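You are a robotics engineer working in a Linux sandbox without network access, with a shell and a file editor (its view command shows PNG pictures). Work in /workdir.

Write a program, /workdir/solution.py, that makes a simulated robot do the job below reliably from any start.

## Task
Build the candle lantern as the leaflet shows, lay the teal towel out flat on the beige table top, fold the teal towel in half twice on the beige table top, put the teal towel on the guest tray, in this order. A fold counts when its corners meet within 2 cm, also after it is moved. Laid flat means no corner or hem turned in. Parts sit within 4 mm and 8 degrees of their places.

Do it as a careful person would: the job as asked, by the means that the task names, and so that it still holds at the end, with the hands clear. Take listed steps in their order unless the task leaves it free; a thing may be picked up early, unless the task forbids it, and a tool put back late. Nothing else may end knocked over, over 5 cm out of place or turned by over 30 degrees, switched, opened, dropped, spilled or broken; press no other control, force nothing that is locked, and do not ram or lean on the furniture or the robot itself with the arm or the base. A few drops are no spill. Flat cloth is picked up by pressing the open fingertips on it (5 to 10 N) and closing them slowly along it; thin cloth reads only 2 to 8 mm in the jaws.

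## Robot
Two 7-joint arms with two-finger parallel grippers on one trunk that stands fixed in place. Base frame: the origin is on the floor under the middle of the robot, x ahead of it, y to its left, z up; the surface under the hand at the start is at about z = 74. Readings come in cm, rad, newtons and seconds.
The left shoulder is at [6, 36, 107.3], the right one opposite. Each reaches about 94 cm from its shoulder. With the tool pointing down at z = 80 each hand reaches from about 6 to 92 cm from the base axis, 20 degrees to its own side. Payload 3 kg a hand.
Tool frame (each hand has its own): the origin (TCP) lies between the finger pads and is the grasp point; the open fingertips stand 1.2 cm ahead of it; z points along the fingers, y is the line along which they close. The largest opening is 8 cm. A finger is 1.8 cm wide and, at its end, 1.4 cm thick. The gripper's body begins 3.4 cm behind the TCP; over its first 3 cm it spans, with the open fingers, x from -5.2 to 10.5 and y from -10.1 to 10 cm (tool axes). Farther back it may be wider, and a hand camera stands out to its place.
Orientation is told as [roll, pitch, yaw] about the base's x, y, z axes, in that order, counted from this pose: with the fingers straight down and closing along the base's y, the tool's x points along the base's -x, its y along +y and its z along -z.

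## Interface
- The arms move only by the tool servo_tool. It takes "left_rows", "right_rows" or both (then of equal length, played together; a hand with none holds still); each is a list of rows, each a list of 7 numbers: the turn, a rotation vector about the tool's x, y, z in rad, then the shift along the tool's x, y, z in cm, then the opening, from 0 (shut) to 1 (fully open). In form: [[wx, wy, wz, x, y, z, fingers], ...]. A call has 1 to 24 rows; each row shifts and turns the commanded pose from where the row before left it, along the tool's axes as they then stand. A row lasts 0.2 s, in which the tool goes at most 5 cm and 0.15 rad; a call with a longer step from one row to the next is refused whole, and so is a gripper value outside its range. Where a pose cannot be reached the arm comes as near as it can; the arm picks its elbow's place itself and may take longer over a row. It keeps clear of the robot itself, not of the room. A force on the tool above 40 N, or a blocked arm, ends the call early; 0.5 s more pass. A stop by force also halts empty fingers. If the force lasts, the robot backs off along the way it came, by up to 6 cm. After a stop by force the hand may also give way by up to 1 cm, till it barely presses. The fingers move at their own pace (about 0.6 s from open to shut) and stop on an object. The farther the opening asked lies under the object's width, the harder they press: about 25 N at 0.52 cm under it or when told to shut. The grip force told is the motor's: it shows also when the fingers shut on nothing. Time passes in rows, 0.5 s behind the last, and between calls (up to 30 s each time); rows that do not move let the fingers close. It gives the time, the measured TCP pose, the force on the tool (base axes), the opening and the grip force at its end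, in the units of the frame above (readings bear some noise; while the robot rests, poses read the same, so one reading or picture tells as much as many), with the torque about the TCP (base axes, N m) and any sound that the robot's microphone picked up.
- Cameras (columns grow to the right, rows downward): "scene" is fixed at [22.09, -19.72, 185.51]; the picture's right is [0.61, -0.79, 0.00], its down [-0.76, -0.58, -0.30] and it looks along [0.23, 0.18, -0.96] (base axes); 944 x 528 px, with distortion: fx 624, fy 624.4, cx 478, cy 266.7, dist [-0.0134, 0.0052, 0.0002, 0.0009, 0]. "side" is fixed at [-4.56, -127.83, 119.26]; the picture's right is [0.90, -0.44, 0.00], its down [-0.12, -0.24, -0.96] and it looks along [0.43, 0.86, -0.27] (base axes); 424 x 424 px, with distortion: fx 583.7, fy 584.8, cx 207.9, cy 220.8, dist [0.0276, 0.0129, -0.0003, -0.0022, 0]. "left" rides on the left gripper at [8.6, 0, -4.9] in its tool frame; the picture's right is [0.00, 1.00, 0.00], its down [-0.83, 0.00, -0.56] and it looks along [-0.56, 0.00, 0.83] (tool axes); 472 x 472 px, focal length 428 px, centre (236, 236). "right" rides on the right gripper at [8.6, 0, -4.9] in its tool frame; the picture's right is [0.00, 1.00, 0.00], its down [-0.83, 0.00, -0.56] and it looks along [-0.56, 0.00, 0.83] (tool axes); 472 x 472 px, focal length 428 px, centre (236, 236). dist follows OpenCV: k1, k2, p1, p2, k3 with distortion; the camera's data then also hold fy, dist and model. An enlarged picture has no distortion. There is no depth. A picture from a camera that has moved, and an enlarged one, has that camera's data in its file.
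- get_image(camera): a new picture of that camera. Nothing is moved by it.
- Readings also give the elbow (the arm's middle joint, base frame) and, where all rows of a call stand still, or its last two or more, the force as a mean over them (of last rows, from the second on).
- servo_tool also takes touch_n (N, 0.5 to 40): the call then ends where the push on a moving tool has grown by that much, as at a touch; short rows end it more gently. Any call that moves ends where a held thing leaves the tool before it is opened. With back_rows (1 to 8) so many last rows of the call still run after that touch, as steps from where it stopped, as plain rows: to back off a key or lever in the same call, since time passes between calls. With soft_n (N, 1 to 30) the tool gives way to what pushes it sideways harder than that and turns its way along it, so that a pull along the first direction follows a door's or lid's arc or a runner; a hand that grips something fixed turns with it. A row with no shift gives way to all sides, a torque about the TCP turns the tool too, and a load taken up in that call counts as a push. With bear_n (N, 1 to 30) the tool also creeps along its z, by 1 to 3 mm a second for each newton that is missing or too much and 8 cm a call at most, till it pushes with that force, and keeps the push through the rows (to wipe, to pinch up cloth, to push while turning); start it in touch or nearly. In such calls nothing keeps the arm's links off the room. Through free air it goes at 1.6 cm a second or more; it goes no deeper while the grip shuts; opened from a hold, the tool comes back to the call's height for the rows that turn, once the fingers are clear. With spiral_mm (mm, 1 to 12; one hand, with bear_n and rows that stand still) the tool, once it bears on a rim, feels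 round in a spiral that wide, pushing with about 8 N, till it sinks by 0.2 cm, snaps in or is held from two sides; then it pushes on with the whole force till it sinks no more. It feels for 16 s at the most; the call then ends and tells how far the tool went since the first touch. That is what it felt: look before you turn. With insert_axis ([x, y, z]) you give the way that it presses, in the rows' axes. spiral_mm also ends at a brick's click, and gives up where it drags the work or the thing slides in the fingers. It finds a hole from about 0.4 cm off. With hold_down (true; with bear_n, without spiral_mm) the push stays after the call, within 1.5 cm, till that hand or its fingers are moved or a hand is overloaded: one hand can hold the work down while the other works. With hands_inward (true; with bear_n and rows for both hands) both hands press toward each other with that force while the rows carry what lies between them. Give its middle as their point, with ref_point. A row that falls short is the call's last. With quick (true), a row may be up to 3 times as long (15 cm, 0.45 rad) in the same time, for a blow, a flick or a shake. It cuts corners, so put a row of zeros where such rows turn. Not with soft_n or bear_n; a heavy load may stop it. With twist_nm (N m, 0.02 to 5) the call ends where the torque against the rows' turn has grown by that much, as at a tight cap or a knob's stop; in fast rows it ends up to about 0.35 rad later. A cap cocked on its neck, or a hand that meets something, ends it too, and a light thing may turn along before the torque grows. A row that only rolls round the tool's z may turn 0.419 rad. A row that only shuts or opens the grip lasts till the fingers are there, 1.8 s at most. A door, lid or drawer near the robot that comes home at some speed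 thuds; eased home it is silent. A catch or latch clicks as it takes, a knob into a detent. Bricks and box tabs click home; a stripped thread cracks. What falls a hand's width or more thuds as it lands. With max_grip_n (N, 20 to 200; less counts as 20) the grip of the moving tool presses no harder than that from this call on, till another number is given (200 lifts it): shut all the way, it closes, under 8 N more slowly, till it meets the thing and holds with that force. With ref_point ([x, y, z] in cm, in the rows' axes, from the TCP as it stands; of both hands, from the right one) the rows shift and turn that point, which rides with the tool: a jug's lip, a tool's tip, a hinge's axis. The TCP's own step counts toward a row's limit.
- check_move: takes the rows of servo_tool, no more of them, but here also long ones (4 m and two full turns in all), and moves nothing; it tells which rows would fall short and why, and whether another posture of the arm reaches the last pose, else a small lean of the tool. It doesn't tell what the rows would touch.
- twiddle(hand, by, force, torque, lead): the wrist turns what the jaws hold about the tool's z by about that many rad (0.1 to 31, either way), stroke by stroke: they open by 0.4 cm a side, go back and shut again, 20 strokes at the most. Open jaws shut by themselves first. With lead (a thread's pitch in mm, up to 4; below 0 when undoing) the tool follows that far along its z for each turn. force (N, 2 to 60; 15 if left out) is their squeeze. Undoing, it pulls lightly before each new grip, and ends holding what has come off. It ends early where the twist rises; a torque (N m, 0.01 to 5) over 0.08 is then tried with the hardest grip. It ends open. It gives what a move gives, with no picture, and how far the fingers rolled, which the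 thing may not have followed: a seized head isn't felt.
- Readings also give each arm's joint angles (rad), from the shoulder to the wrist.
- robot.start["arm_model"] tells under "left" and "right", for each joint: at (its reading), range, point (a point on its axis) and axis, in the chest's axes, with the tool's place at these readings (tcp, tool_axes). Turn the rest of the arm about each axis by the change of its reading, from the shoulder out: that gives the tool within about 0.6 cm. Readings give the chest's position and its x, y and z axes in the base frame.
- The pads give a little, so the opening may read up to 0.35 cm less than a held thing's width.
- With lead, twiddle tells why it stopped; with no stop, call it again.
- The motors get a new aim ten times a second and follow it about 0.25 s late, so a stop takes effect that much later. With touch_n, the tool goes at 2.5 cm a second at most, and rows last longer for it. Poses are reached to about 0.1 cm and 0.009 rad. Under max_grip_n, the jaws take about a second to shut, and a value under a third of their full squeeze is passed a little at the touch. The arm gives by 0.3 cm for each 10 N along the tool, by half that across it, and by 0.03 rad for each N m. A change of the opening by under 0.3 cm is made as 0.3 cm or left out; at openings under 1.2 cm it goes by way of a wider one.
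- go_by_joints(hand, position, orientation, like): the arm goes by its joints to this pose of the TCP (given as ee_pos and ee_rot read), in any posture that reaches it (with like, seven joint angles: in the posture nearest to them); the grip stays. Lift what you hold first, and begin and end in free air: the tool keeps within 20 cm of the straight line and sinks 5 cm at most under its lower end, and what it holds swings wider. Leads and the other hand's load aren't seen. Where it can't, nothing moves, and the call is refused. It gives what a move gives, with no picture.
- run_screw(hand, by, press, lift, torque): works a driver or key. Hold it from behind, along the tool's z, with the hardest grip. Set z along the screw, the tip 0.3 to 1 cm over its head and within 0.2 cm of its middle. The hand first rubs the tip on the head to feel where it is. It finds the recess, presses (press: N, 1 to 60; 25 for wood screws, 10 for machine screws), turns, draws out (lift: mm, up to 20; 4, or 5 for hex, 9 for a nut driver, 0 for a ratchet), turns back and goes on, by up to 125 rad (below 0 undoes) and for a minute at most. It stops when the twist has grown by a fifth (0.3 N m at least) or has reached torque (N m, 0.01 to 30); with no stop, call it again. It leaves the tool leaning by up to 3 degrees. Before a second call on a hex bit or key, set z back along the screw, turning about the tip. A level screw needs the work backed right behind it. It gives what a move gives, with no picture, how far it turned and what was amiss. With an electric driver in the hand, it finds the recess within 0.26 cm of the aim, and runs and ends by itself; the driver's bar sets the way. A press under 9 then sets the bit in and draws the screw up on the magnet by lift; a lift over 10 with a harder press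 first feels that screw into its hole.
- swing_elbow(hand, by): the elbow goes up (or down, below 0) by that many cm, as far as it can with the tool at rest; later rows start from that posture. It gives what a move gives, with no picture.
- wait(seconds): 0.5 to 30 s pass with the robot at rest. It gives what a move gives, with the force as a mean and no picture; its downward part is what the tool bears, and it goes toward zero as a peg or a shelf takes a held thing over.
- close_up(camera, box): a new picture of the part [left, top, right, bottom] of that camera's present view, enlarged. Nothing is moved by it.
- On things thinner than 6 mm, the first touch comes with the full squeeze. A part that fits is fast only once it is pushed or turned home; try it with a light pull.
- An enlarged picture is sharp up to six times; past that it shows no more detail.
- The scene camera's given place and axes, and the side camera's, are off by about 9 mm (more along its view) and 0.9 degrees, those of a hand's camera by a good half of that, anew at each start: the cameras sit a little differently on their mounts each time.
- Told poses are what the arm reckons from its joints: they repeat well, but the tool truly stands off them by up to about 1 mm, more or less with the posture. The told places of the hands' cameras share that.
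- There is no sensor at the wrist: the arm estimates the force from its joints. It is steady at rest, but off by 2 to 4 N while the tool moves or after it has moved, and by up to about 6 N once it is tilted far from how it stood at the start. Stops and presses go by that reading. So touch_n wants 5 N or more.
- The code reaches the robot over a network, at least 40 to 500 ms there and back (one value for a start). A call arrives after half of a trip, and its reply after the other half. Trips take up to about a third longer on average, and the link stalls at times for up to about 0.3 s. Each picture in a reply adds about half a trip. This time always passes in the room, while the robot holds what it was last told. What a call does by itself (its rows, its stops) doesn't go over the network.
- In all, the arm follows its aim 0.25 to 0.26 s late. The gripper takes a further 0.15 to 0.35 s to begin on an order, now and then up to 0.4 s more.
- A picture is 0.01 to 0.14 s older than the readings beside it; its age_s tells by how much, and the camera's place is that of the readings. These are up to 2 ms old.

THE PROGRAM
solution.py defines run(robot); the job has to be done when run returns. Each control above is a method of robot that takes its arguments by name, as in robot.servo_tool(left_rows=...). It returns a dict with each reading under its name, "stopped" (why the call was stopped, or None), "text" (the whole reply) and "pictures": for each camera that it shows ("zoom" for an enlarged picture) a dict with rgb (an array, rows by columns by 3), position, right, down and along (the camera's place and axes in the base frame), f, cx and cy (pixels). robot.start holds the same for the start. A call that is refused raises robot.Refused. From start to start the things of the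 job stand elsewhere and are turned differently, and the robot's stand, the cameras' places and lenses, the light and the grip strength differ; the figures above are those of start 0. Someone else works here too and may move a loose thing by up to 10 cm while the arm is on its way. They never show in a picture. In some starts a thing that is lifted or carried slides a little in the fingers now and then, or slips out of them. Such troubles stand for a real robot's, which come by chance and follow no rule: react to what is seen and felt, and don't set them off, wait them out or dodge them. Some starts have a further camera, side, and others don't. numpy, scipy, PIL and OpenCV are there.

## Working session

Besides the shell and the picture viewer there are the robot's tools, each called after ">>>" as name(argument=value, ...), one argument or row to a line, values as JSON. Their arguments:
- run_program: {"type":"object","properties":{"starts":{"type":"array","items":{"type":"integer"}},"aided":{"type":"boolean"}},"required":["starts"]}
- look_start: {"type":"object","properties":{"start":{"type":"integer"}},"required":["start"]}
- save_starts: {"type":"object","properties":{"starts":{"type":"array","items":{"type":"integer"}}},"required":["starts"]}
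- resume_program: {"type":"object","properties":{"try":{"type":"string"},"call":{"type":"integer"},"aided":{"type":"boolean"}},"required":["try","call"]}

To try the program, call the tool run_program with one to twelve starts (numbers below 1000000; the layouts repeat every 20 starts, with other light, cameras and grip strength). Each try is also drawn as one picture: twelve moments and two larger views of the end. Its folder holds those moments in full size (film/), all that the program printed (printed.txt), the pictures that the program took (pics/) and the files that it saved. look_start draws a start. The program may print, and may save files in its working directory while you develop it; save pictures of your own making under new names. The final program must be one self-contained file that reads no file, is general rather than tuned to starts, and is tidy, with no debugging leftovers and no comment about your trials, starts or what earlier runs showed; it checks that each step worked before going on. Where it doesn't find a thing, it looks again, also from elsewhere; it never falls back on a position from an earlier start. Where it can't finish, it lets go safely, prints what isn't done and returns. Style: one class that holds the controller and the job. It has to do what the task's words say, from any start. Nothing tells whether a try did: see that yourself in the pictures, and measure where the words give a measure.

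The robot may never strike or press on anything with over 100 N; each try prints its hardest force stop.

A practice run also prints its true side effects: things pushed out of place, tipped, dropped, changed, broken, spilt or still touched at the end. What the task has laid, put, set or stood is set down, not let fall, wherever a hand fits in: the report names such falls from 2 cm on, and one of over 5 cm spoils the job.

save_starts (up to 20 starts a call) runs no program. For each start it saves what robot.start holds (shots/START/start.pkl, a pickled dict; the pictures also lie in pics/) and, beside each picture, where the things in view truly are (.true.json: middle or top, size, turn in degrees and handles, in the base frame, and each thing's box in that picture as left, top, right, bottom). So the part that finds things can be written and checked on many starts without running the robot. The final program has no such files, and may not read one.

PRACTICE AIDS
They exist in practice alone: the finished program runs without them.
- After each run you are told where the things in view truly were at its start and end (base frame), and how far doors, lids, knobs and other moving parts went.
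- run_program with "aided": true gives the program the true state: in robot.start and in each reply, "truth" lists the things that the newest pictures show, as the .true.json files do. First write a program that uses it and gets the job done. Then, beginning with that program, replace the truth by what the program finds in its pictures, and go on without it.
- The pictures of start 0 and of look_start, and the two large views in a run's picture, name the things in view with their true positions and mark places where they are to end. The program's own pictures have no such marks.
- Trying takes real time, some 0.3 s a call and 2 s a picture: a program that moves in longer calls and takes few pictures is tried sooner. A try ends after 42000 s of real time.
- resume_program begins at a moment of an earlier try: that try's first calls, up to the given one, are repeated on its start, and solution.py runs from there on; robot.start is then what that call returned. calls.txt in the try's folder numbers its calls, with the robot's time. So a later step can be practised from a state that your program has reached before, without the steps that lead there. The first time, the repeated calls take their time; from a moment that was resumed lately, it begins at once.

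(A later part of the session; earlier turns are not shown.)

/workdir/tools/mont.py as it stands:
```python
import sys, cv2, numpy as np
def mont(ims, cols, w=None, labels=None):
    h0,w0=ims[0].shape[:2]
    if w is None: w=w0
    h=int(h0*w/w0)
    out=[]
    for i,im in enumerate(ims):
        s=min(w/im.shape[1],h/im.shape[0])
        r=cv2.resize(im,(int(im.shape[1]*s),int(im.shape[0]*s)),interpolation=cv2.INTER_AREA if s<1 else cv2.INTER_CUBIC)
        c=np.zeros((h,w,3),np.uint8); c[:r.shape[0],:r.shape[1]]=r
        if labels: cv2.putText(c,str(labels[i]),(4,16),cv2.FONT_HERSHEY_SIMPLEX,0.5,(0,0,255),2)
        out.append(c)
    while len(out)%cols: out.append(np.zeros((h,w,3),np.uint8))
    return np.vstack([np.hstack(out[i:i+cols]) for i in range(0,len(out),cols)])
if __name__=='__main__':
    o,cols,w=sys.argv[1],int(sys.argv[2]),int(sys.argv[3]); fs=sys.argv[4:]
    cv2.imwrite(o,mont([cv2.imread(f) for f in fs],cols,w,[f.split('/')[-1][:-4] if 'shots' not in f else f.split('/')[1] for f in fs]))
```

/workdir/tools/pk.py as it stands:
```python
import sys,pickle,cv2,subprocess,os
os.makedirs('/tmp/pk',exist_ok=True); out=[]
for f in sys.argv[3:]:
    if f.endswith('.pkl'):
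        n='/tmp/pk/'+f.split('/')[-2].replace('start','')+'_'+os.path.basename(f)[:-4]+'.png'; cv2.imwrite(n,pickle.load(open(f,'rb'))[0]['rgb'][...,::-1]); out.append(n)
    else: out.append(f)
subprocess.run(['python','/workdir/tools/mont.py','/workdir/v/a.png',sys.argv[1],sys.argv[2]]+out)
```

```bash
cd /workdir && python3 tools/tg5.py 046 | cut -c1-170; for s in 277 169 175; do tail -3 runs/046_start$s/log.txt | cut -c1-200; done; grep -H "END" runs/046_start*/log.txt
```

```text
160 t491  n -0.3 0.7 f -0.1 0.4
    v53 -0.4 0.7 | -0.9 0.9 | 1.3 0.3 z2.6 D2.3 s2.2 
    v54 -0.3 0.6 | -0.7 0.9 | 0.5 0.5 z2.2 D1.3 s1.4 <- k0.0  g0.29 zl4.0 L1 -0.7 -0.3
  T v58 -0.2 0.3 | -0.5 0.8 | 1.4 0.4 z2.7 D1.9 s2.1 
  T v59 -0.2 0.2 | -0.6 0.5 | 1.3 0.3 z3.1 D1.9 s2.2 <- k0.0  g0.42 zl5.8 L1 0.0 0.4
  T v60 -0.3 0.2 | -0.6 0.5 | 1.0 0.4 z3.2 D1.6 s1.9 <- k0.0  g0.42 zl6.0 L1 -0.4 -0.2
  T v61 -0.2 0.1 | -0.5 0.4 | 0.9 0.2 z3.1 D1.4 s1.5 <- k0.0  g0.4 zl6.2 L1 -0.3 0.0
    DONE 708.2
162 t512  n -0.0 1.0 f 0.3 1.4
    v56 0.1 1.0 | -0.3 1.4 | 2.5 0.8 z3.1 D2.9 s2.9 
    v57 -0.0 0.9 | -0.4 1.3 | 1.9 0.6 z3.6 D2.4 s2.2 <- k0.0  g0.32 zl5.6 L1 -0.4 -0.0
    v58 -0.1 0.9 | -0.5 1.2 | 1.5 0.6 z3.5 D2.1 s1.9 <- k0.0  g0.29 zl5.6 L1 -0.2 -0.0
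    v59 0.1 0.9 | -0.5 1.1 | 1.3 0.6 z3.5 D1.9 s1.8 <- k0.0  g0.4 zl5.5 L1 -0.2 -0.0
    v60 0.1 0.9 | -0.5 1.1 | 1.5 0.8 z3.5 D2.0 s1.7 <- k0.0  g0.32 zl5.4 L1 -0.5 -0.0
  T v64 0.8 0.3 | 0.7 0.8 | 3.2 0.5 z4.2 D3.3 s2.8 
  T v65 0.8 0.3 | 0.7 0.8 | 3.0 0.6 z4.0 D3.1 s2.7 <- k0.0  g0.0 zl4.0 L1 -0.2 -0.1
  T v66 0.7 0.2 | 0.7 0.7 | 3.0 0.9 z4.1 D3.1 s2.6 <- k0.0  g0.32 zl6.1 L1 0.0 0.0
  T v67 0.8 0.3 | 0.7 0.7 | 3.1 0.9 z3.8 D3.2 s2.8 <- k0.0  g0.0 zl3.8 L1 0.0 0.0
  T v68 0.7 0.2 | 0.7 0.7 | 2.6 0.8 z4.0 D2.7 s2.2 <- k0.0  g0.29 zl6.2 L1 -0.1 0.0
  T v69 0.8 0.3 | 0.7 0.7 | 1.9 0.4 z4.2 D1.9 s1.7 <- k0.0  g0.32 zl6.2 L1 -0.4 -0.0
    DONE 810.5
    Setback: something lies where the cup was to stand
    Setback: the chimney is no longer where it was
166 t674  n -0.4 0.4 f -0.5 0.7
    v72 -0.3 0.4 | -0.7 0.3 | 1.4 -0.4 z3.1 D2.2 s2.3 
    v73 -0.3 0.4 | -0.8 0.4 | 0.4 -0.2 z3.3 D1.3 s1.5 <- k0.0  g0.27 zl5.9 L1 -0.1 0.0
  T v77 -0.5 0.2 | -0.8 0.1 | 0.6 -1.0 z3.8 D1.7 s1.9 
  T v78 -0.5 0.1 | -0.8 -0.0 | 0.2 -0.5 z4.1 D1.2 s1.3 <- k0.0  g0.27 zl6.2 L1 -0.3 0.0
    DONE 840.6
    Setback: the candle is no longer where it was
168 t435  n -0.1 1.5 f -0.4 0.3
    v57 -0.1 1.5 | -0.7 0.9 | 1.2 0.4 z2.9 D2.0 s2.3 
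    v58 -0.2 1.5 | -1.0 0.8 | 0.8 0.8 z3.5 D1.8 s1.8 <- k0.0  g0.42 zl6.0 L1 -0.7 -0.1
    v59 -0.1 1.5 | -1.0 0.7 | 0.4 0.8 z2.8 D1.5 s1.7 <- k0.0  g0.42 zl5.8 L1 -0.6 0.1
    v60 -0.2 1.5 | -1.0 0.7 | 0.4 0.8 z2.8 D1.5 s1.7 <- k0.0  g0.36 zl5.8 L1 -0.8 -0.1
  T v64 0.4 1.2 | -0.2 0.6 | 1.7 0.6 z3.4 D1.9 s1.9 
  T v65 0.2 1.1 | -0.1 0.5 | 1.2 0.6 z3.4 D1.3 s1.8 <- k0.0  g0.28 zl6.4 L1 -0.4 -0.0
  T v66 0.1 1.1 | -0.2 0.4 | 1.1 0.8 z3.2 D1.4 s1.6 <- k0.0  g0.39 zl6.6 L1 -0.4 -0.0
    DONE 642.9
    Setback: stopped in row 6 (left hand): the held thing left the tool; the commanded pose is
169 t528  n -0.1 0.9 f -0.1 0.7
    v61 -0.3 0.9 | -1.9 1.1 | -0.1 0.5 z2.5 D2.2 s2.2 
    v62 -0.4 0.6 | -3.2 1.4 | -1.7 0.3 z1.9 D3.4 s1.9 <- k0.0  g0.52 zl3.5 L1 0.4 0.2
    v63 -0.4 0.7 | -3.2 1.4 | -2.1 0.6 z1.9 D3.4 s1.4 <- k0.0  g0.44 zl5.4 L1 -0.8 0.3
  T v67 1.1 0.5 | -2.2 1.5 | -0.7 0.8 z2.6 D3.4 s1.9 
  T v68 1.1 0.5 | -2.2 1.4 | -1.6 0.9 z2.3 D3.4 s1.2 <- k0.0  g0.3 zl4.8 L1 0.1 -0.1
    DONE 709.7
170 t438  n -0.1 0.5 f -0.3 0.7
    v52 -0.2 0.5 | -0.8 0.9 | 1.2 -0.1 z2.5 D2.2 s2.4 
    v53 -0.2 0.5 | -0.6 0.9 | 0.4 0.0 z2.3 D1.3 s1.4 <- k0.0  g0.22 zl3.5 L1 0.2 0.4
  T v57 0.0 0.3 | -0.6 0.7 | 1.1 0.2 z2.7 D1.7 s1.9 
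  T v58 -0.2 0.3 | -0.7 0.6 | 1.2 0.0 z3.5 D2.0 s1.9 <- k0.0  g0.0 zl3.9 L1 0.0 0.0
  T v59 -0.2 0.3 | -0.6 0.4 | 0.4 0.2 z3.1 D1.0 s1.2 <- k0.0  g0.39 zl6.2 L1 -0.2 0.1
    DONE 625.1
    Setback: the cup is no longer where it was
172 t392  n 0.2 0.9 f 0.5 0.6
    v55 0.2 0.8 | -0.6 0.8 | 2.2 0.3 z3.0 D2.8 s2.7 
    v56 0.1 0.8 | -0.7 0.8 | 1.1 0.7 z3.2 D1.8 s2.0 <- k0.0  g0.29 zl5.8 L1 -0.7 -0.3
    v57 0.1 0.8 | -0.8 0.7 | 1.0 0.7 z3.3 D1.8 s1.9 <- k0.0  g0.29 zl5.7 L1 -0.5 -0.1
    v58 0.1 0.9 | -0.9 0.8 | 1.0 0.7 z3.4 D1.9 s2.0 <- k0.0  g0.29 zl5.7 L1 -0.4 -0.1
    v59 0.1 0.8 | -0.9 0.7 | 0.7 0.4 z3.4 D1.6 s1.8 <- k0.0  g0.32 zl5.8 L1 -0.6 -0.1
    v60 0.0 0.8 | -0.9 0.6 | 0.8 0.6 z3.7 D1.7 s1.5 <- k0.0  g0.29 zl6.0 L1 -0.9 -0.2
  T v64 0.1 0.7 | -0.6 0.8 | 1.4 0.3 z4.1 D2.1 s1.9 
  T v65 0.1 0.7 | -0.5 0.7 | 1.2 0.4 z4.2 D1.8 s1.8 <- k0.0  g0.4 zl6.4 L1 -0.6 -0.1
  T v66 -0.0 0.7 | -0.6 0.6 | 1.0 0.2 z4.3 D1.7 s1.6 <- k0.0  g0.4 zl6.3 L1 -0.4 -0.1
    DONE 656.7
175 t424  n -2.0 -4.1 f -2.5 1.4
    Setback: the first fold is askew
175 t708  n 0.2 0.8 f -0.0 0.8
    v66 -0.0 0.9 | -0.2 1.5 | 3.0 0.3 z2.3 D3.4 s3.6 
    Setback: the towel's corners lie 3.7 cm apart
175 t1110  n -0.3 0.8 f -0.7 0.6
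    v85 -0.3 0.8 | -0.5 0.7 | 0.8 0.2 z2.6 D1.4 s1.8 
    v86 -0.5 0.7 | -0.9 0.5 | 0.3 0.0 z2.9 D1.3 s1.6 <- k0.0  g0.39 zl5.4 L1 -0.7 -0.2
    v87 -0.5 0.6 | -0.9 0.4 | 0.2 0.3 z2.6 D1.1 s1.7 <- k0.0  g0.28 zl5.8 L1 -0.7 -0.0
    v88 -0.5 0.7 | -0.9 0.5 | 0.3 0.3 z2.7 D1.2 s1.3 <- k0.0  g0.41 zl5.6 L1 -0.6 -0.2
    Setback: the cup is no longer where it was
178 t526  n -0.2 0.6 f -0.2 1.0
    v64 -0.3 0.6 | -0.6 0.3 | 1.3 -0.4 z2.9 D2.0 s2.1 
    v65 -0.3 0.6 | -0.7 0.2 | 0.7 -0.0 z3.4 D1.4 s1.5 <- k0.0  g0.32 zl5.9 L1 -1.1 -0.4
  T v69 -0.1 0.0 | -0.1 -0.2 | 1.5 -0.3 z4.1 D1.6 s1.9 
  T v70 0.0 0.0 | -0.0 -0.2 | 1.1 -0.4 z3.9 D1.1 s1.2 <- k0.0  g0.34 zl6.5 L1 -1.1 -0.3
    DONE 689.4
    Setback: stopped in row 7 (left hand): the held thing left the tool; the commanded pose is
179 t769  n 0.3 1.2 f 0.1 0.4
    v65 0.5 1.3 | -0.7 1.1 | 1.5 0.7 z2.1 D2.2 s2.4 
    v66 0.3 1.3 | -0.8 1.1 | 1.6 0.9 z2.1 D2.4 s2.4 <- k0.0  g0.0 zl2.1 L1 -0.2 -0.1
    v67 0.2 1.3 | -0.9 1.0 | 0.8 1.3 z2.1 D1.6 s1.6 <- k0.0  g0.36 zl5.5 L1 -0.8 -0.3
  T v71 0.6 1.1 | -0.1 0.9 | 1.8 0.9 z2.8 D2.0 s1.8 
  T v72 0.5 1.0 | -0.1 0.7 | 1.5 0.8 z2.8 D1.7 s1.8 <- k0.0  g0.42 zl5.7 L1 -0.5 -0.2
  T v73 0.5 1.0 | -0.1 0.7 | 1.1 0.4 z2.8 D1.3 s1.6 <- k0.0  g0.29 zl6.1 L1 -0.3 -0.1
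    DONE 982.1
199 t616  n 0.3 0.5 f -0.0 1.6
    v64 0.1 0.6 | -0.8 1.1 | 1.2 -0.5 z3.4 D2.6 s2.5 
    v65 -0.0 0.6 | -1.0 1.0 | 0.4 0.1 z3.7 D1.7 s1.5 <- k0.0  g0.26 zl5.9 L1 -0.1 -0.0
  T v69 -0.1 0.5 | -0.9 0.8 | 1.1 -0.0 z4.2 D2.2 s2.0 
  T v70 -0.1 0.5 | -0.8 0.8 | 1.3 0.7 z4.2 D2.1 s1.9 <- k0.0  g0.41 zl6.7 L1 -0.6 0.1
  T v71 -0.1 0.5 | -0.9 0.9 | 0.7 0.4 z4.1 D1.7 s1.4 <- k0.0  g0.41 zl6.3 L1 -0.3 -0.1
    DONE 794.9
277 t477  n 0.4 0.6 f 0.3 0.8
    v55 0.3 0.7 | 0.1 0.7 | 3.8 -1.7 z2.7 D4.4 s4.5 
    Setback: the towel's corners lie 4.5 cm apart
277 t820  n 0.5 0.9 f 0.4 1.0
    v72 0.4 0.8 | 0.4 1.3 | 4.3 -0.2 z2.9 D4.3 s4.4 
    Setback: the towel's corners lie 4.4 cm apart
                               ^^^^^^^^^^^^^^^^^^^^^^^^^^^^^^
TimeoutError: real cap
END 1340.1 real 9005
Done: the lantern is built and the folded towel lies on the tray.
DATA {"tag": "done", "t": 709.7, "v": 69, "K": [[61.4, -37.7, 0.9], [62.3, -36.1, 2.3], [62.8, -35.5, 1.1], [61.9, -38.8, 1.4]], "O": [0, 3, 2, 1], "top": 4.3}
END 709.7 real 4251
                               ^^^^^^^^^^^^^^^^^^^^^^^^^^^^^^
TimeoutError: real cap
END 1273.9 real 9004
runs/046_start160/log.txt:END 708.2 real 4169
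runs/046_start162/log.txt:END 810.5 real 4318
runs/046_start166/log.txt:END 840.6 real 5109
runs/046_start168/log.txt:END 642.9 real 3420
runs/046_start169/log.txt:END 709.7 real 4251
runs/046_start170/log.txt:END 625.1 real 3623
runs/046_start172/log.txt:END 656.7 real 3312
runs/046_start175/log.txt:END 1273.9 real 9004
runs/046_start178/log.txt:END 689.4 real 3853
runs/046_start179/log.txt:END 982.1 real 5431
runs/046_start199/log.txt:END 794.9 real 4757
runs/046_start277/log.txt:END 1340.1 real 9005
```

```bash
cd /workdir && for s in 277 175 169 170; do echo == $s; python3 - $s <<'E'
import sys,re
L=open(f'runs/046_start{sys.argv[1]}/log.txt').read().splitlines()
for i,l in enumerate(L):
    if ' first_fold' in l and 'RAISED' not in l:
        for x in L[i:i+8]:
            if not x.startswith('DATA'): print(x[:330])
        print()
E
done; grep "find_leaflet\|find_edges" runs/046_start277/log.txt | cut -c1-200
```

```text
== 277
517s #241 first_fold  -> towel(area 658 30.2x22.8 at [52.0 1.1] ax [1.00 -0.00] tips [37 -10]91 [67 -10]94 [37 12]108 [67 12]108) 
530s #246  pinch 5.4 2.8 -> () [62.3 11.0 2.8] [37.6 11.9 1.5] [37.2 11.3 0.5] [62.7 10.6 2.6] open 0.43 | L[62.3 8.7 77.4] g0.56 f[0 -3 1] R[62.4 -7.3 77.4] g0.59 f[-2 3 -2]
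535s #248   release 3.2 -> None [44.9 11.0 4.5] [37.8 11.9 1.6] [37.4 11.3 0.5] [43.3 9.5 3.0] open 0.26 | L[43.8 9.2 78.3] g3.17 f[1 -2 -2] R[44.4 -7.1 78.2] g3.17 f[-1 2 -1]
537s #249  turn_out 3.2 -> None [37.5 12.0 2.3] [37.7 12.0 1.1] [37.4 11.3 0.4] [41.1 9.5 2.7] open 0.27 | L[38.6 9.2 86.3] g3.17 f[2 -3 -0] R[39.1 -7.1 86.2] g3.17 f[-0 1 -2]
546s #253   look_at_towel  -> towel(area 354 23.3x16.5 at [45.0 0.9] ax [0.03 1.00] tips [38 12]106 [38 -10]114 [51 -10]125 [53 11]128) v54 T [37.5 12.0 2.3] [37.7 12.0 1.1] [37.4 11.3 0.4] [41.1 9.5 2.7] open 0.27
548s #255  square_up  -> RAISED the towel's corners lie 4.5 cm apart 

862s #371 first_fold  -> towel(area 662 30.3x22.9 at [52.2 0.8] ax [-1.00 0.03] tips [67 -11]93 [67 11]106 [38 -10]108 [38 12]120) 
875s #376  pinch 5.4 2.8 -> () [63.0 10.2 3.1] [38.1 12.0 1.6] [37.6 11.2 0.7] [63.2 9.9 2.5] open 0.44 | L[62.7 8.0 77.4] g0.56 f[0 -2 0] R[62.1 -8.2 77.6] g0.63 f[1 0 -2]
880s #378   release 3.2 -> None [44.6 10.7 5.9] [38.2 12.0 1.6] [37.7 11.2 0.7] [43.5 10.8 3.3] open 0.27 | L[44.3 9.2 78.1] g3.17 f[0 -4 1] R[44.1 -7.1 78.2] g3.23 f[-2 -1 1]
882s #379  turn_out 3.2 -> None [38.0 12.5 2.2] [38.0 12.0 1.2] [37.6 11.2 0.6] [41.9 10.9 2.9] open 0.27 | L[39.0 9.5 86.2] g3.17 f[0 -4 -0] R[38.9 -6.9 86.2] g3.23 f[2 -1 -2]
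891s #383   look_at_towel  -> towel(area 359 23.1x16.6 at [45.6 1.2] ax [0.02 1.00] tips [38 13]104 [38 -10]109 [54 11]119 [51 -10]125) v71 T [38.0 12.5 2.2] [38.0 12.0 1.2] [37.6 11.2 0.6] [41.9 10.9 2.9] open 0.27
893s #385  square_up  -> RAISED the towel's corners lie 4.4 cm apart 

== 175
749s #326 first_fold  -> towel(area 667 30.0x23.4 at [57.9 2.2] ax [-1.00 0.00] tips [43 -8]100 [73 -9]100 [43 14]103 [73 13]115) 
764s #331  pinch 5.4 2.8 -> () [43.3 12.8 0.3] [69.1 11.5 2.1] [68.6 13.1 2.7] [43.5 13.7 1.7] open 0.43 | L[68.2 9.8 77.4] g0.46 f[0 2 -2] R[67.7 -6.7 77.2] g0.81 f[-0 0 -0]
769s #333   release 3.2 -> None [43.3 12.8 0.3] [49.4 11.7 3.8] [51.0 13.7 5.2] [43.5 13.7 1.7] open 0.26 | L[49.8 10.8 78.2] g3.16 f[-0 -1 2] R[49.6 -6.1 78.1] g3.2 f[-2 1 0]
771s #334  turn_out 3.2 -> None [43.3 12.8 0.3] [46.3 13.0 2.3] [43.2 14.3 1.9] [43.3 13.7 1.3] open 0.27 | L[44.5 11.0 86.2] g3.16 f[0 1 -0] R[44.3 -6.0 86.1] g3.19 f[-2 -1 -1]
781s #339   look_at_towel  -> towel(area 368 23.4x16.8 at [50.9 3.0] ax [0.04 1.00] tips [43 15]105 [60 13]116 [44 -8]120 [57 -8]125) v65 T [43.3 12.8 0.3] [46.3 13.0 2.3] [43.2 14.3 1.9] [43.3 13.7 1.3] open 0.27
783s #341  square_up  -> RAISED the towel's corners lie 3.7 cm apart 

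1147s #479 first_fold  -> towel(area 670 30.7x23.2 at [57.8 2.2] ax [-1.00 0.04] tips [73 -10]96 [43 -9]97 [43 13]115 [73 12]130) 
1160s #484  pinch 5.4 2.8 -> () [68.2 12.1 1.7] [43.9 12.7 0.4] [43.6 13.6 0.9] [69.3 12.2 3.0] open 0.44 | L[68.1 9.7 77.3] g0.96 f[1 -0 2] R[67.7 -6.5 77.1] g0.98 f[0 0 -1]
1165s #486   release 3.2 -> None [51.1 12.8 3.2] [43.9 12.7 0.4] [43.6 13.5 1.0] [50.8 13.3 4.4] open 0.27 | L[49.5 10.5 78.1] g3.25 f[-1 -1 3] R[49.7 -6.1 78.3] g3.17 f[-2 2 0]
1167s #487  turn_out 3.2 -> None [44.6 12.9 2.6] [43.8 12.7 0.3] [43.5 13.5 0.8] [43.3 13.4 3.0] open 0.28 | L[44.1 10.6 86.1] g3.25 f[2 -1 3] R[44.3 -5.9 86.2] g3.16 f[-1 0 -2]
1177s #492   look_at_towel  -> towel(area 352 23.4x15.9 at [50.5 2.3] ax [0.02 1.00] tips [43 14]103 [57 -9]118 [59 13]119 [43 -9]121) v84 T [44.6 12.9 2.6] [43.8 12.7 0.3] [43.5 13.5 0.8] [43.3 13.4 3.0] open 0.28
1191s #499   pinch 3.1 4.5 0.8 -> () [46.7 11.8 5.4] [43.5 12.6 0.3] [43.0 13.4 0.8] [42.6 13.2 2.5] open 0.27 | R[46.6 10.1 78.6] g0.39 f[1 -1 -0]

== 169
567s #275 first_fold  -> towel(area 678 30.4x23.2 at [49.3 3.1] ax [1.00 0.00] tips [64 -8]103 [34 14]107 [35 -8]108 [64 14]110) 
580s #280  pinch 5.4 2.8 -> () [35.2 13.3 0.3] [60.0 13.0 1.7] [60.3 13.6 3.3] [35.2 14.2 1.7] open 0.44 | L[59.6 10.8 77.4] g0.93 f[1 -1 -4] R[59.4 -5.7 77.5] g0.74 f[-1 -0 -2]
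585s #282   release 3.2 -> None [36.0 13.3 0.3] [42.1 13.7 4.3] [41.3 14.4 5.3] [36.0 14.2 1.7] open 0.24 | L[40.9 11.5 78.2] g3.22 f[-1 0 -1] R[41.4 -5.2 78.2] g3.26 f[0 -2 -1]
588s #283  turn_out 3.2 -> None [36.0 13.4 0.3] [36.0 13.9 2.5] [34.2 14.7 1.2] [35.8 14.3 0.8] open 0.28 | L[35.6 11.5 86.2] g3.22 f[-2 -2 -2] R[36.0 -5.2 86.1] g3.18 f[-0 -2 -0]
598s #288   look_at_towel  -> towel(area 374 23.7x17.1 at [40.8 3.3] ax [0.11 0.99] tips [34 15]122 [50 13]122 [47 -9]125 [32 -6]130) v60 T [36.0 13.4 0.3] [36.0 13.9 2.5] [34.2 14.7 1.2] [35.8 14.3 0.8] open 0.28
612s #295   pinch 3.1 4.5 0.8 -> () [37.3 13.5 0.3] [38.0 12.7 3.5] [36.1 14.0 2.3] [37.7 13.8 2.4] open 0.27 | R[38.0 11.0 79.0] g0.52 f[0 -1 -3]

== 170
482s #221 first_fold  -> towel(area 672 30.4x23.2 at [52.3 0.3] ax [1.00 0.00] tips [38 -11]100 [67 -11]102 [37 11]112 [67 11]120) 
495s #226  pinch 5.4 2.8 -> () [38.0 11.5 1.0] [63.7 10.5 2.7] [62.6 10.0 1.9] [38.2 11.0 0.4] open 0.44 | L[62.5 7.9 77.4] g0.87 f[0 1 1] R[62.2 -8.4 77.3] g0.87 f[1 0 -1]
501s #228   release 3.2 -> None [37.9 11.4 1.0] [45.6 11.6 4.4] [45.3 10.8 2.9] [38.1 10.9 0.4] open 0.27 | L[44.1 8.7 78.3] g3.25 f[-1 2 1] R[44.2 -7.9 78.1] g2.94 f[-0 -1 -1]
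503s #229  turn_out 3.2 -> None [37.9 11.4 0.9] [37.3 11.8 2.0] [39.3 10.8 2.5] [38.1 10.9 0.3] open 0.27 | L[38.8 8.8 86.3] g3.25 f[-0 0 -0] R[39.0 -7.8 86.1] g3.14 f[0 1 -1]
513s #233   look_at_towel  -> towel(area 358 23.4x16.0 at [45.3 0.6] ax [0.00 1.00] tips [37 12]107 [53 -10]115 [38 -11]118 [53 11]125) v51 T [37.9 11.4 0.9] [37.3 11.8 2.0] [39.3 10.8 2.5] [38.1 10.9 0.3] open 0.27
527s #240   pinch 3.1 4.5 0.8 -> () [38.7 11.9 0.9] [38.3 12.3 1.9] [41.0 10.4 3.5] [38.8 11.4 0.3] open 0.27 | R[41.8 8.0 78.9] g0.22 f[-1 -0 -2]

4s #4  find_edges  -> None near 33.6 wall 59.8 T[68.4, 1.0, 74.0]
11s #12  find_edges  -> None near 33.4 wall 66.0 T[68.4, 1.0, 74.0]
14s #14  find_leaflet 0.6 -> None (foot=[76.80 3.60] back=[0.97 0.23])T[86.6, 5.4, 87.3] tilt 0 yaw -75.0
```

```bash
cd /workdir && python3 tools/pk.py 4 360 runs/046_start277/p053* runs/046_start277/p054* runs/046_start277/p055* runs/046_start277/p071* runs/046_start175/p065* runs/046_start169/p060* runs/046_start169/p061* runs/046_start169/p063*
```

```text
(no output)
```

View /workdir/v/a.png

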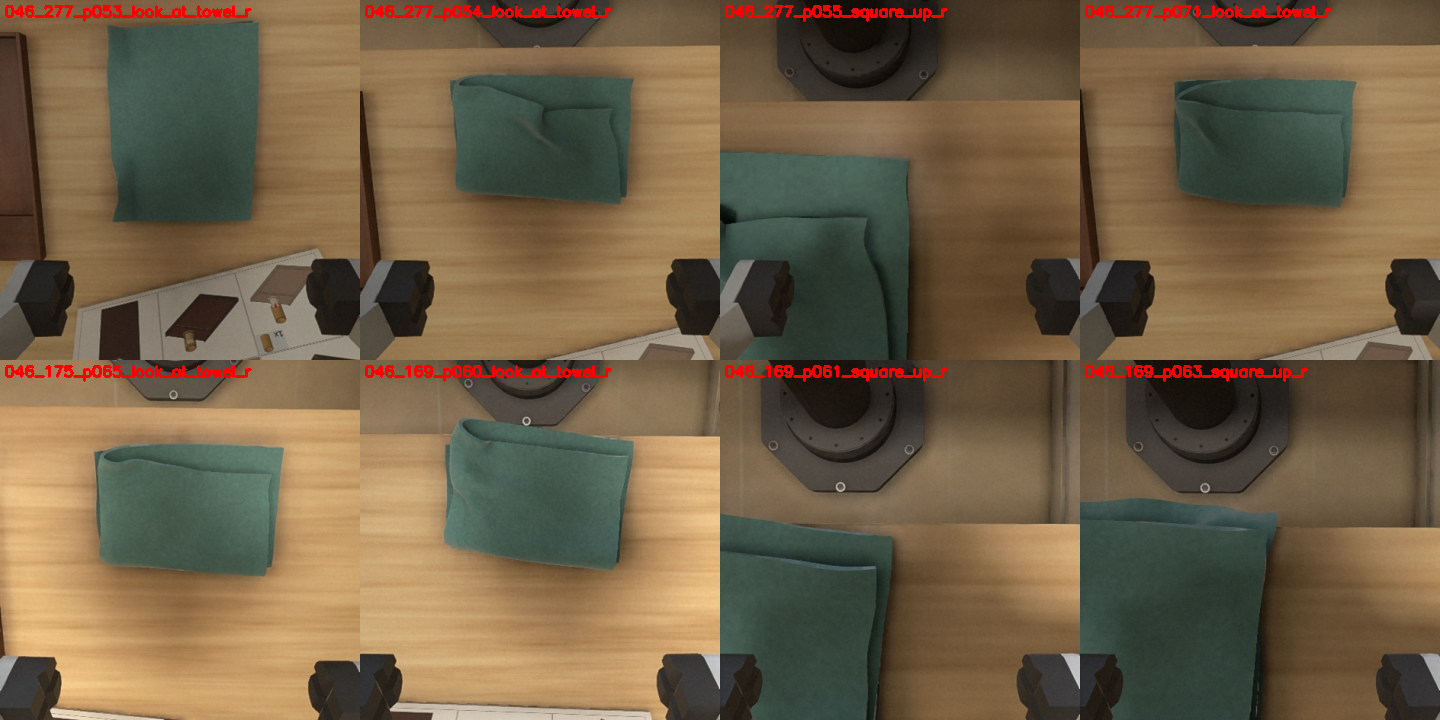

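```bash
cd /workdir && wc -l src/main.py && sed -n 1,330p src/main.py
```

```text
1386 src/main.py
"""Builds the candle lantern, lays the teal towel flat, folds it twice and puts it on the guest tray.

Lengths are in cm and angles in rad, in the robot's base frame. Things are found with the two hand
cameras. A step that goes wrong raises RuntimeError; the job then looks again and repeats the step.
"""
import itertools
import math
from types import SimpleNamespace as Record

import cv2
import numpy as np
from scipy import ndimage
from scipy.optimize import least_squares
from scipy.spatial.transform import Rotation

HANDS = ("left", "right")
SIDE = {"left": 1, "right": -1}
OTHER = {"left": "right", "right": "left"}
OPEN = 8.0
TABLE = 74.0
PATIENCE = 3000                                 # seconds after which the towel is not spread anew
CELL = 0.2                                      # grid of the maps of the table
GRID_X, GRID_Y = np.arange(14, 104, CELL), np.arange(-76, 76, CELL)

# In the leaflet's order. Heights count from the part's foot, but seat and lip (the highest thing
# that the foot must pass on its way in) count from the table. clarity is the least score of its rim;
# hue is how much bluer than the wood a part looks that may fall over.
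PARTS = {
    "cup": Record(radii=(2.9, 2.65), height=2.2, grip=2.3, seat=0.6, lip=1.6, clarity=0.5, hue=None),
    "candle": Record(radii=(1.85,), height=5.2, grip=4.2, seat=1.0, lip=2.8, clarity=0.52, hue=0.25),
    "chimney": Record(radii=(2.6, 2.37), height=8.4, grip=6.6, seat=0.95, lip=6.5, clarity=0.45, hue=-0.45),
}
POCKET = Record(radii=(2.975,), height=1.55)
TRAY = Record(length=35.0, width=22.0, height=2.2, floor=0.6, pocket=13.5, bay=-3.5, bay_size=(26.5, 20.6))
LEAFLET = Record(width=42.0, height=26.5, depth=19.3, lean=0.49)
TOWEL = Record(length=44.6, width=29.5, thick=0.55)


def vec(*values):
    return np.array(values, float)


def unit(v):
    return v / (np.linalg.norm(v) + 1e-9)


def across(v):
    return vec(-v[1], v[0])


def heading(v):
    return math.atan2(v[1], v[0])


def wrap(angle):
    return (angle + math.pi) % (2 * math.pi) - math.pi


def above(xy, height):
    return vec(xy[0], xy[1], TABLE + height)


def attitude(yaw=0.0, pitch=0.0, roll=0.0):
    """The tool's axes, as columns, for an orientation as the robot tells it."""
    return Rotation.from_euler("xyz", [roll, pitch, yaw]).as_matrix() @ np.diag([-1.0, 1.0, -1.0])


def tilted(axes, way, angle):
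    """The axes turned so that the wrist leans by that angle toward a level direction."""
    return Rotation.from_rotvec(angle * vec(*across(way), 0)).as_matrix() @ axes


def on_tips(point, axes, opening=None):
    """The pose that has the middle of the fingertips at a point."""
    return point - 1.2 * axes[:, 2], axes, opening


def yaw_of(axes):
    return wrap(heading(axes[:, 1]) - math.pi / 2)


def lattice(*ranges):
    return np.stack(np.meshgrid(*ranges, indexing="ij"), -1).reshape(-1, len(ranges))


def largest(mask):
    labels, count = ndimage.label(mask)
    return labels == 1 + np.argmax(np.bincount(labels.ravel())[1:]) if count else mask


def cells(mask):
    return np.argwhere(mask) * CELL + (GRID_X[0], GRID_Y[0])


def is_teal(red, blue):
    return (red + blue / 2 < -0.15) & (red < -0.2)


def rectangle(points):
    """The smallest rectangle round the points: its middle, length, width and long axis."""
    middle, (length, width), angle = cv2.minAreaRect(points.astype(np.float32))
    axis = vec(math.cos(math.radians(angle)), math.sin(math.radians(angle)))
    if length < width:
        length, width, axis = width, length, across(axis)
    return Record(middle=vec(*middle), length=length + CELL, width=width + CELL, axis=axis)


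# Points on the open fingers, and on the gripper's body, camera and wrist, in tool axes.
FINGERS = lattice([-0.9, 0.9], [-5.4, 5.4], [1.2, -1])
HULL = np.vstack([
    lattice(np.linspace(-5.2, 4, 5), np.linspace(-10.2, 10.2, 9), [-3.4, -7, -11]),
    lattice(np.linspace(6, 11, 3), [-3.5, 0, 3.5], [-3.4, -7, -11]),
    lattice([-7, 0, 7], [-7, 0, 7], [-16, -22, -28]),
])


class Job:
    def __init__(self, robot):
        self.robot = robot
        self.state = {}
        self.pose = {}
        self.opening = dict.fromkeys(HANDS, OPEN)
        self.mount = {hand: np.zeros(6) for hand in HANDS}    # how far each camera sits off its told place
        self.wood = {}                                        # the table's colour in each camera
        self.places = {}                                      # where the foot of each lantern part is
        self.last_seen = {}
        self.mirages = []                                     # places where a part seemed to be but was not
        self.held = dict.fromkeys(HANDS)
        self.clutter = None                                   # points of the table that are taken otherwise
        self.tray = self.pocket = self.leaflet = None
        self.near = self.wall = None                          # the table's near and left edges
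        self.note(robot.start)

    # ------------------------------------------------------------------ moving

    def note(self, reply):
        self.state.update(reply)
        for hand in HANDS:
            roll, pitch, yaw = self.state[hand + "_ee_rot"]
            self.pose[hand] = (vec(*self.state[hand + "_ee_pos"]), attitude(yaw, pitch, roll))

    def at(self, hand):
        return self.pose[hand][0]

    def gap(self, hand):
        return self.state[hand + "_finger_gap"]

    def play(self, steps, **options):
        """Plays each hand's list of (position, axes, opening), a row each; returns why it stopped."""
        count = len(next(iter(steps.values())))
        before = dict(self.pose)
        for first in range(0, count, 24):
            rows = {}
            for hand, poses in steps.items():
                rows[hand + "_rows"] = []
                for position, axes, opening in poses[first:first + 24]:
                    old_position, old_axes = before[hand]
                    turn = Rotation.from_matrix(old_axes.T @ axes).as_rotvec()
                    shift = old_axes.T @ (position - old_position)
                    rows[hand + "_rows"].append([*turn.tolist(), *shift.tolist(), float(opening / OPEN)])
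                    before[hand], self.opening[hand] = (position, axes), opening
            reply = self.robot.servo_tool(**rows, **options)
            self.note(reply)
            if reply["stopped"]:
                return reply["stopped"]
        return None

    def move(self, paths, speed=4.6, **options):
        """Takes each hand through its waypoints (position, axes, opening); what is left out stays.

        speed is in cm a row. With touch_n it returns whether the hand touched something.
        """
        if "left" in paths and self.wall and self.state["left_elbow"][1] > max(39, self.wall - 15):
            self.raise_elbow()
        keys = [{hand: (*self.pose[hand], self.opening[hand]) for hand in paths}]
        for index in range(max(map(len, paths.values()))):
            key = {}
            for hand, path in paths.items():
                given = path[index] if index < len(path) else ()
                key[hand] = tuple(old if new is None else new
                                  for old, new in itertools.zip_longest(keys[-1][hand], given))
            keys.append(key)
        spans = [max(max(np.linalg.norm(b[hand][0] - a[hand][0]) / speed,
                         Rotation.from_matrix(a[hand][1].T @ b[hand][1]).magnitude() / 0.14, 1e-3)
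                     for hand in paths) for a, b in zip(keys, keys[1:])]
        marks = np.r_[0, np.cumsum(spans)]
        weights = np.ones(math.ceil(marks[-1] + 1))
        weights[[0, -1]] = 0.5
        steps = {hand: [] for hand in paths}
        for mark in np.cumsum(weights) / weights.sum() * marks[-1]:
            index = int(np.clip(np.searchsorted(marks, mark) - 1, 0, len(spans) - 1))
            share = (mark - marks[index]) / spans[index]
            for hand in paths:
                (start, axes, _), (end, end_axes, opening) = keys[index][hand], keys[index + 1][hand]
                turn = Rotation.from_rotvec(Rotation.from_matrix(axes.T @ end_axes).as_rotvec() * share)
                steps[hand].append((start + (end - start) * share, axes @ turn.as_matrix(), opening))
        stopped = self.play(steps, **options)
        if stopped and "as was asked" not in stopped:
            raise RuntimeError(stopped)
        return bool(stopped)

    def raise_elbow(self):
        """Brings the left elbow back over its shoulder, away from the wall."""
        try:
            self.note(self.robot.swing_elbow(hand="left", by=15))
        except self.robot.Refused:
            pass

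    def rise(self, hands, by, speed=3.0):
        self.move({hand: [(self.at(hand) + (0, 0, by),)] for hand in hands}, speed)

    def travel(self, goals, height=20.0):
        """Takes each hand to its (position, axes, opening), going up before it goes across."""
        self.move({hand: [(above(self.at(hand), max(self.at(hand)[2] - TABLE, min(height, goal[0][2] - TABLE))),), goal]
                   for hand, goal in goals.items()})

    def fingers(self, hands, openings, **options):
        return self.play({hand: [(*self.pose[hand], opening) for opening in openings] for hand in hands}, **options)

    def park(self, hand):
        """Lifts a hand out of the way and gives its arm a plain posture, the elbow over the shoulder."""
        home = vec(58, min(self.wall - 15, 42) if hand == "left" else -38, TABLE + 44)
        if hand == "left" and self.at(hand)[0] < 46:
            self.travel({hand: (vec(54, self.at(hand)[1] + 4, max(self.at(hand)[2], TABLE + 18)),)}, 13)
        if np.linalg.norm(self.at(hand) - home) > 2:
            self.travel({hand: (home, attitude(), OPEN)})
        if abs(self.state[hand + "_joint angles"][2]) > 0.3:
            swing = -SIDE[hand] * heading(home[:2] - (6, 36 * SIDE[hand]))
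            try:
                self.note(self.robot.go_by_joints(hand=hand, position=home.tolist(), orientation=[0, 0, 0],
                                                  like=[swing, -0.1, 0, 2.1, 0, 1.1, swing]))
            except self.robot.Refused:
                pass

    @staticmethod
    def strain(hand, position, axes):
        """How far a pose lies outside what the arm reaches with ease; 0 inside."""
        shoulder, forward = vec(6, 36 * SIDE[hand], 107.3), axes[:, 2]
        arm = position - 20.7 * forward - shoulder
        reach = np.linalg.norm(arm - 8.8 * unit(arm - (arm @ forward) * forward))
        roll = wrap(SIDE[hand] * (yaw_of(axes) - heading(arm)) + 0.8)
        return max(0, 23 - reach, reach - 70.5, -SIDE[hand] * position[1] - 23) + 10 * max(0, abs(roll) - 2.6)

    def room(self, position, axes, ignore=None):
        """The least distance between the open gripper at a pose and the things round it."""
        points = position + np.vstack([FINGERS, HULL]) @ axes.T
        xy, height = points[:, :2], points[:, 2] - TABLE
        gaps = [height[len(FINGERS):] + 0.5, self.wall - points[:, 1],
                np.maximum(np.linalg.norm(xy - self.pocket[:2], axis=1) - 4, height - 10)]
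        for name, foot in self.places.items():
            if name != ignore:
                gaps.append(np.maximum(np.linalg.norm(xy - foot[:2], axis=1) - PARTS[name].radii[0] - 0.7,
                                       points[:, 2] - foot[2] - PARTS[name].height + 0.7))
        along, side = np.abs((xy - self.tray.middle) @ np.c_[self.tray.axis, across(self.tray.axis)]).T
        gaps.append(np.max([along - TRAY.length / 2, side - TRAY.width / 2, height - TRAY.height + 0.7], 0))
        depth, side = ((xy - self.leaflet.foot) @ np.c_[self.leaflet.back, across(self.leaflet.back)]).T
        gaps.append(np.max([np.abs(side) - LEAFLET.width / 2, depth - LEAFLET.depth, height - LEAFLET.height,
                            height * math.sin(LEAFLET.lean) - depth * math.cos(LEAFLET.lean)], 0))
        return min(map(np.min, gaps))

    def stance(self, hand, position, yaws, pitches=(0, 0.15, -0.15, 0.3, 0.45), ignore=None):
        """The best axes for working at a position; yaws maps each allowed yaw to what it costs."""
        choices = []
        for (yaw, cost), pitch in itertools.product(yaws.items(), pitches):
            axes = attitude(yaw, pitch)
            room = self.room(position, axes, ignore)
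            fault = self.strain(hand, position, axes) + 10 * max(0, 0.8 - room)
            cost += 2 * (abs(pitch) + fault + max(0, 2 - room))
            choices.append(Record(cost=cost, fault=fault, axes=axes, yaw=yaw, pitch=pitch))
        return min(choices, key=lambda choice: choice.cost)

    @staticmethod
    def viewpoint(target, height, pitch, yaw=0.0):
        """The open hand's pose from which its camera, so high over a point, has that point in the middle."""
        axes = attitude(yaw, pitch)
        sight = axes @ (-0.561, 0, 0.828)
        return target + sight * height / sight[2] - axes @ (8.6, 0, -4.9), axes, OPEN

    def overlook(self, hand, spot, height, pitch):
        """A viewpoint over a spot on the table; a lower and more slanting one where the arm needs it."""
        poses = [self.viewpoint(above(spot, 0), height - 20 * less, pitch - less) for less in np.arange(0, 0.55, 0.1)]
        for position, _, _ in poses:
            position[1] = SIDE[hand] * max(SIDE[hand] * position[1], -14)
        return min(poses, key=lambda pose: self.strain(hand, pose[0] + (2, 0, 1), pose[1]))

    # ------------------------------------------------------------------ seeing

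    def look(self, hand):
        """A picture with its colour gradients, its colours relative to the wood, and where no finger is."""
        picture = self.robot.get_image(camera=hand)["pictures"][hand]
        rgb = picture["rgb"].astype(np.float32)
        red, green, blue = cv2.split(np.log(cv2.GaussianBlur(rgb, (0, 0), 0.9) + 8))
        tint = np.dstack([red - green, blue - green, green])
        if hand not in self.wood:
            self.wood[hand] = np.median(tint[(tint[..., 0] > 0.05) & (tint[..., 1] < -0.2)
                                             & (green >= np.median(green))], 0)
        smooth = np.log(cv2.GaussianBlur(rgb, (0, 0), 1.2) + 20)
        free = np.ones(green.shape, np.float32)
        slot = int(max(0, 18 * self.gap(hand) - 25))
        free[355:, :236 - slot] = free[355:, 236 + slot:] = 0
        return Record(hand=hand, picture=picture, tint=tint - self.wood[hand], free=free,
                      slopes=[cv2.Sobel(smooth, -1, dx, 1 - dx, scale=0.125) for dx in (1, 0)])

    def in_camera(self, view, points, mount=None):
        """Points of the base frame in the camera's own axes."""
        mount = self.mount[view.hand] if mount is None else mount
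        axes = np.array([view.picture[name] for name in ("right", "down", "along")], float)
        origin = view.picture["position"] + mount[:3] @ axes
        return (points - origin) @ (Rotation.from_rotvec(mount[3:]).as_matrix() @ axes).T

    def pixels(self, view, points):
        local = self.in_camera(view, points)
        centre = view.picture["cx"], view.picture["cy"]
        return (view.picture["f"] * local[..., :2] / np.maximum(local[..., 2:], 1) + centre).astype(np.float32)

    def chart(self, view, height):
        """A view as a map of the level plane at that height: three layers of colour, and where it saw."""
        pixels = self.pixels(view, lattice(GRID_X, GRID_Y, [TABLE + height])).reshape(len(GRID_X), -1, 2)
        seen = cv2.remap(view.free, pixels, None, cv2.INTER_LINEAR) > 0.99
        return *cv2.split(cv2.remap(view.tint, pixels, None, cv2.INTER_LINEAR)), seen

    def edge_scores(self, view, centres, points, tangents):
        """How clearly the view shows an outline, given by points and their tangents, at each centre; 0 to 1."""
        scores = []
        for batch in np.array_split(centres, 1 + len(centres) // 5000):
            pixels = self.pixels(view, batch[:, None] + points)
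            way = self.pixels(view, batch[:, None] + points + 0.02 * tangents) - pixels
            way /= np.linalg.norm(way, axis=-1, keepdims=True) + 1e-9
            slope_u, slope_v = (cv2.remap(slope, pixels, None, cv2.INTER_LINEAR) for slope in view.slopes)
            edge = np.maximum(0, np.linalg.norm(slope_u * way[..., 1:] - slope_v * way[..., :1], axis=-1)
```

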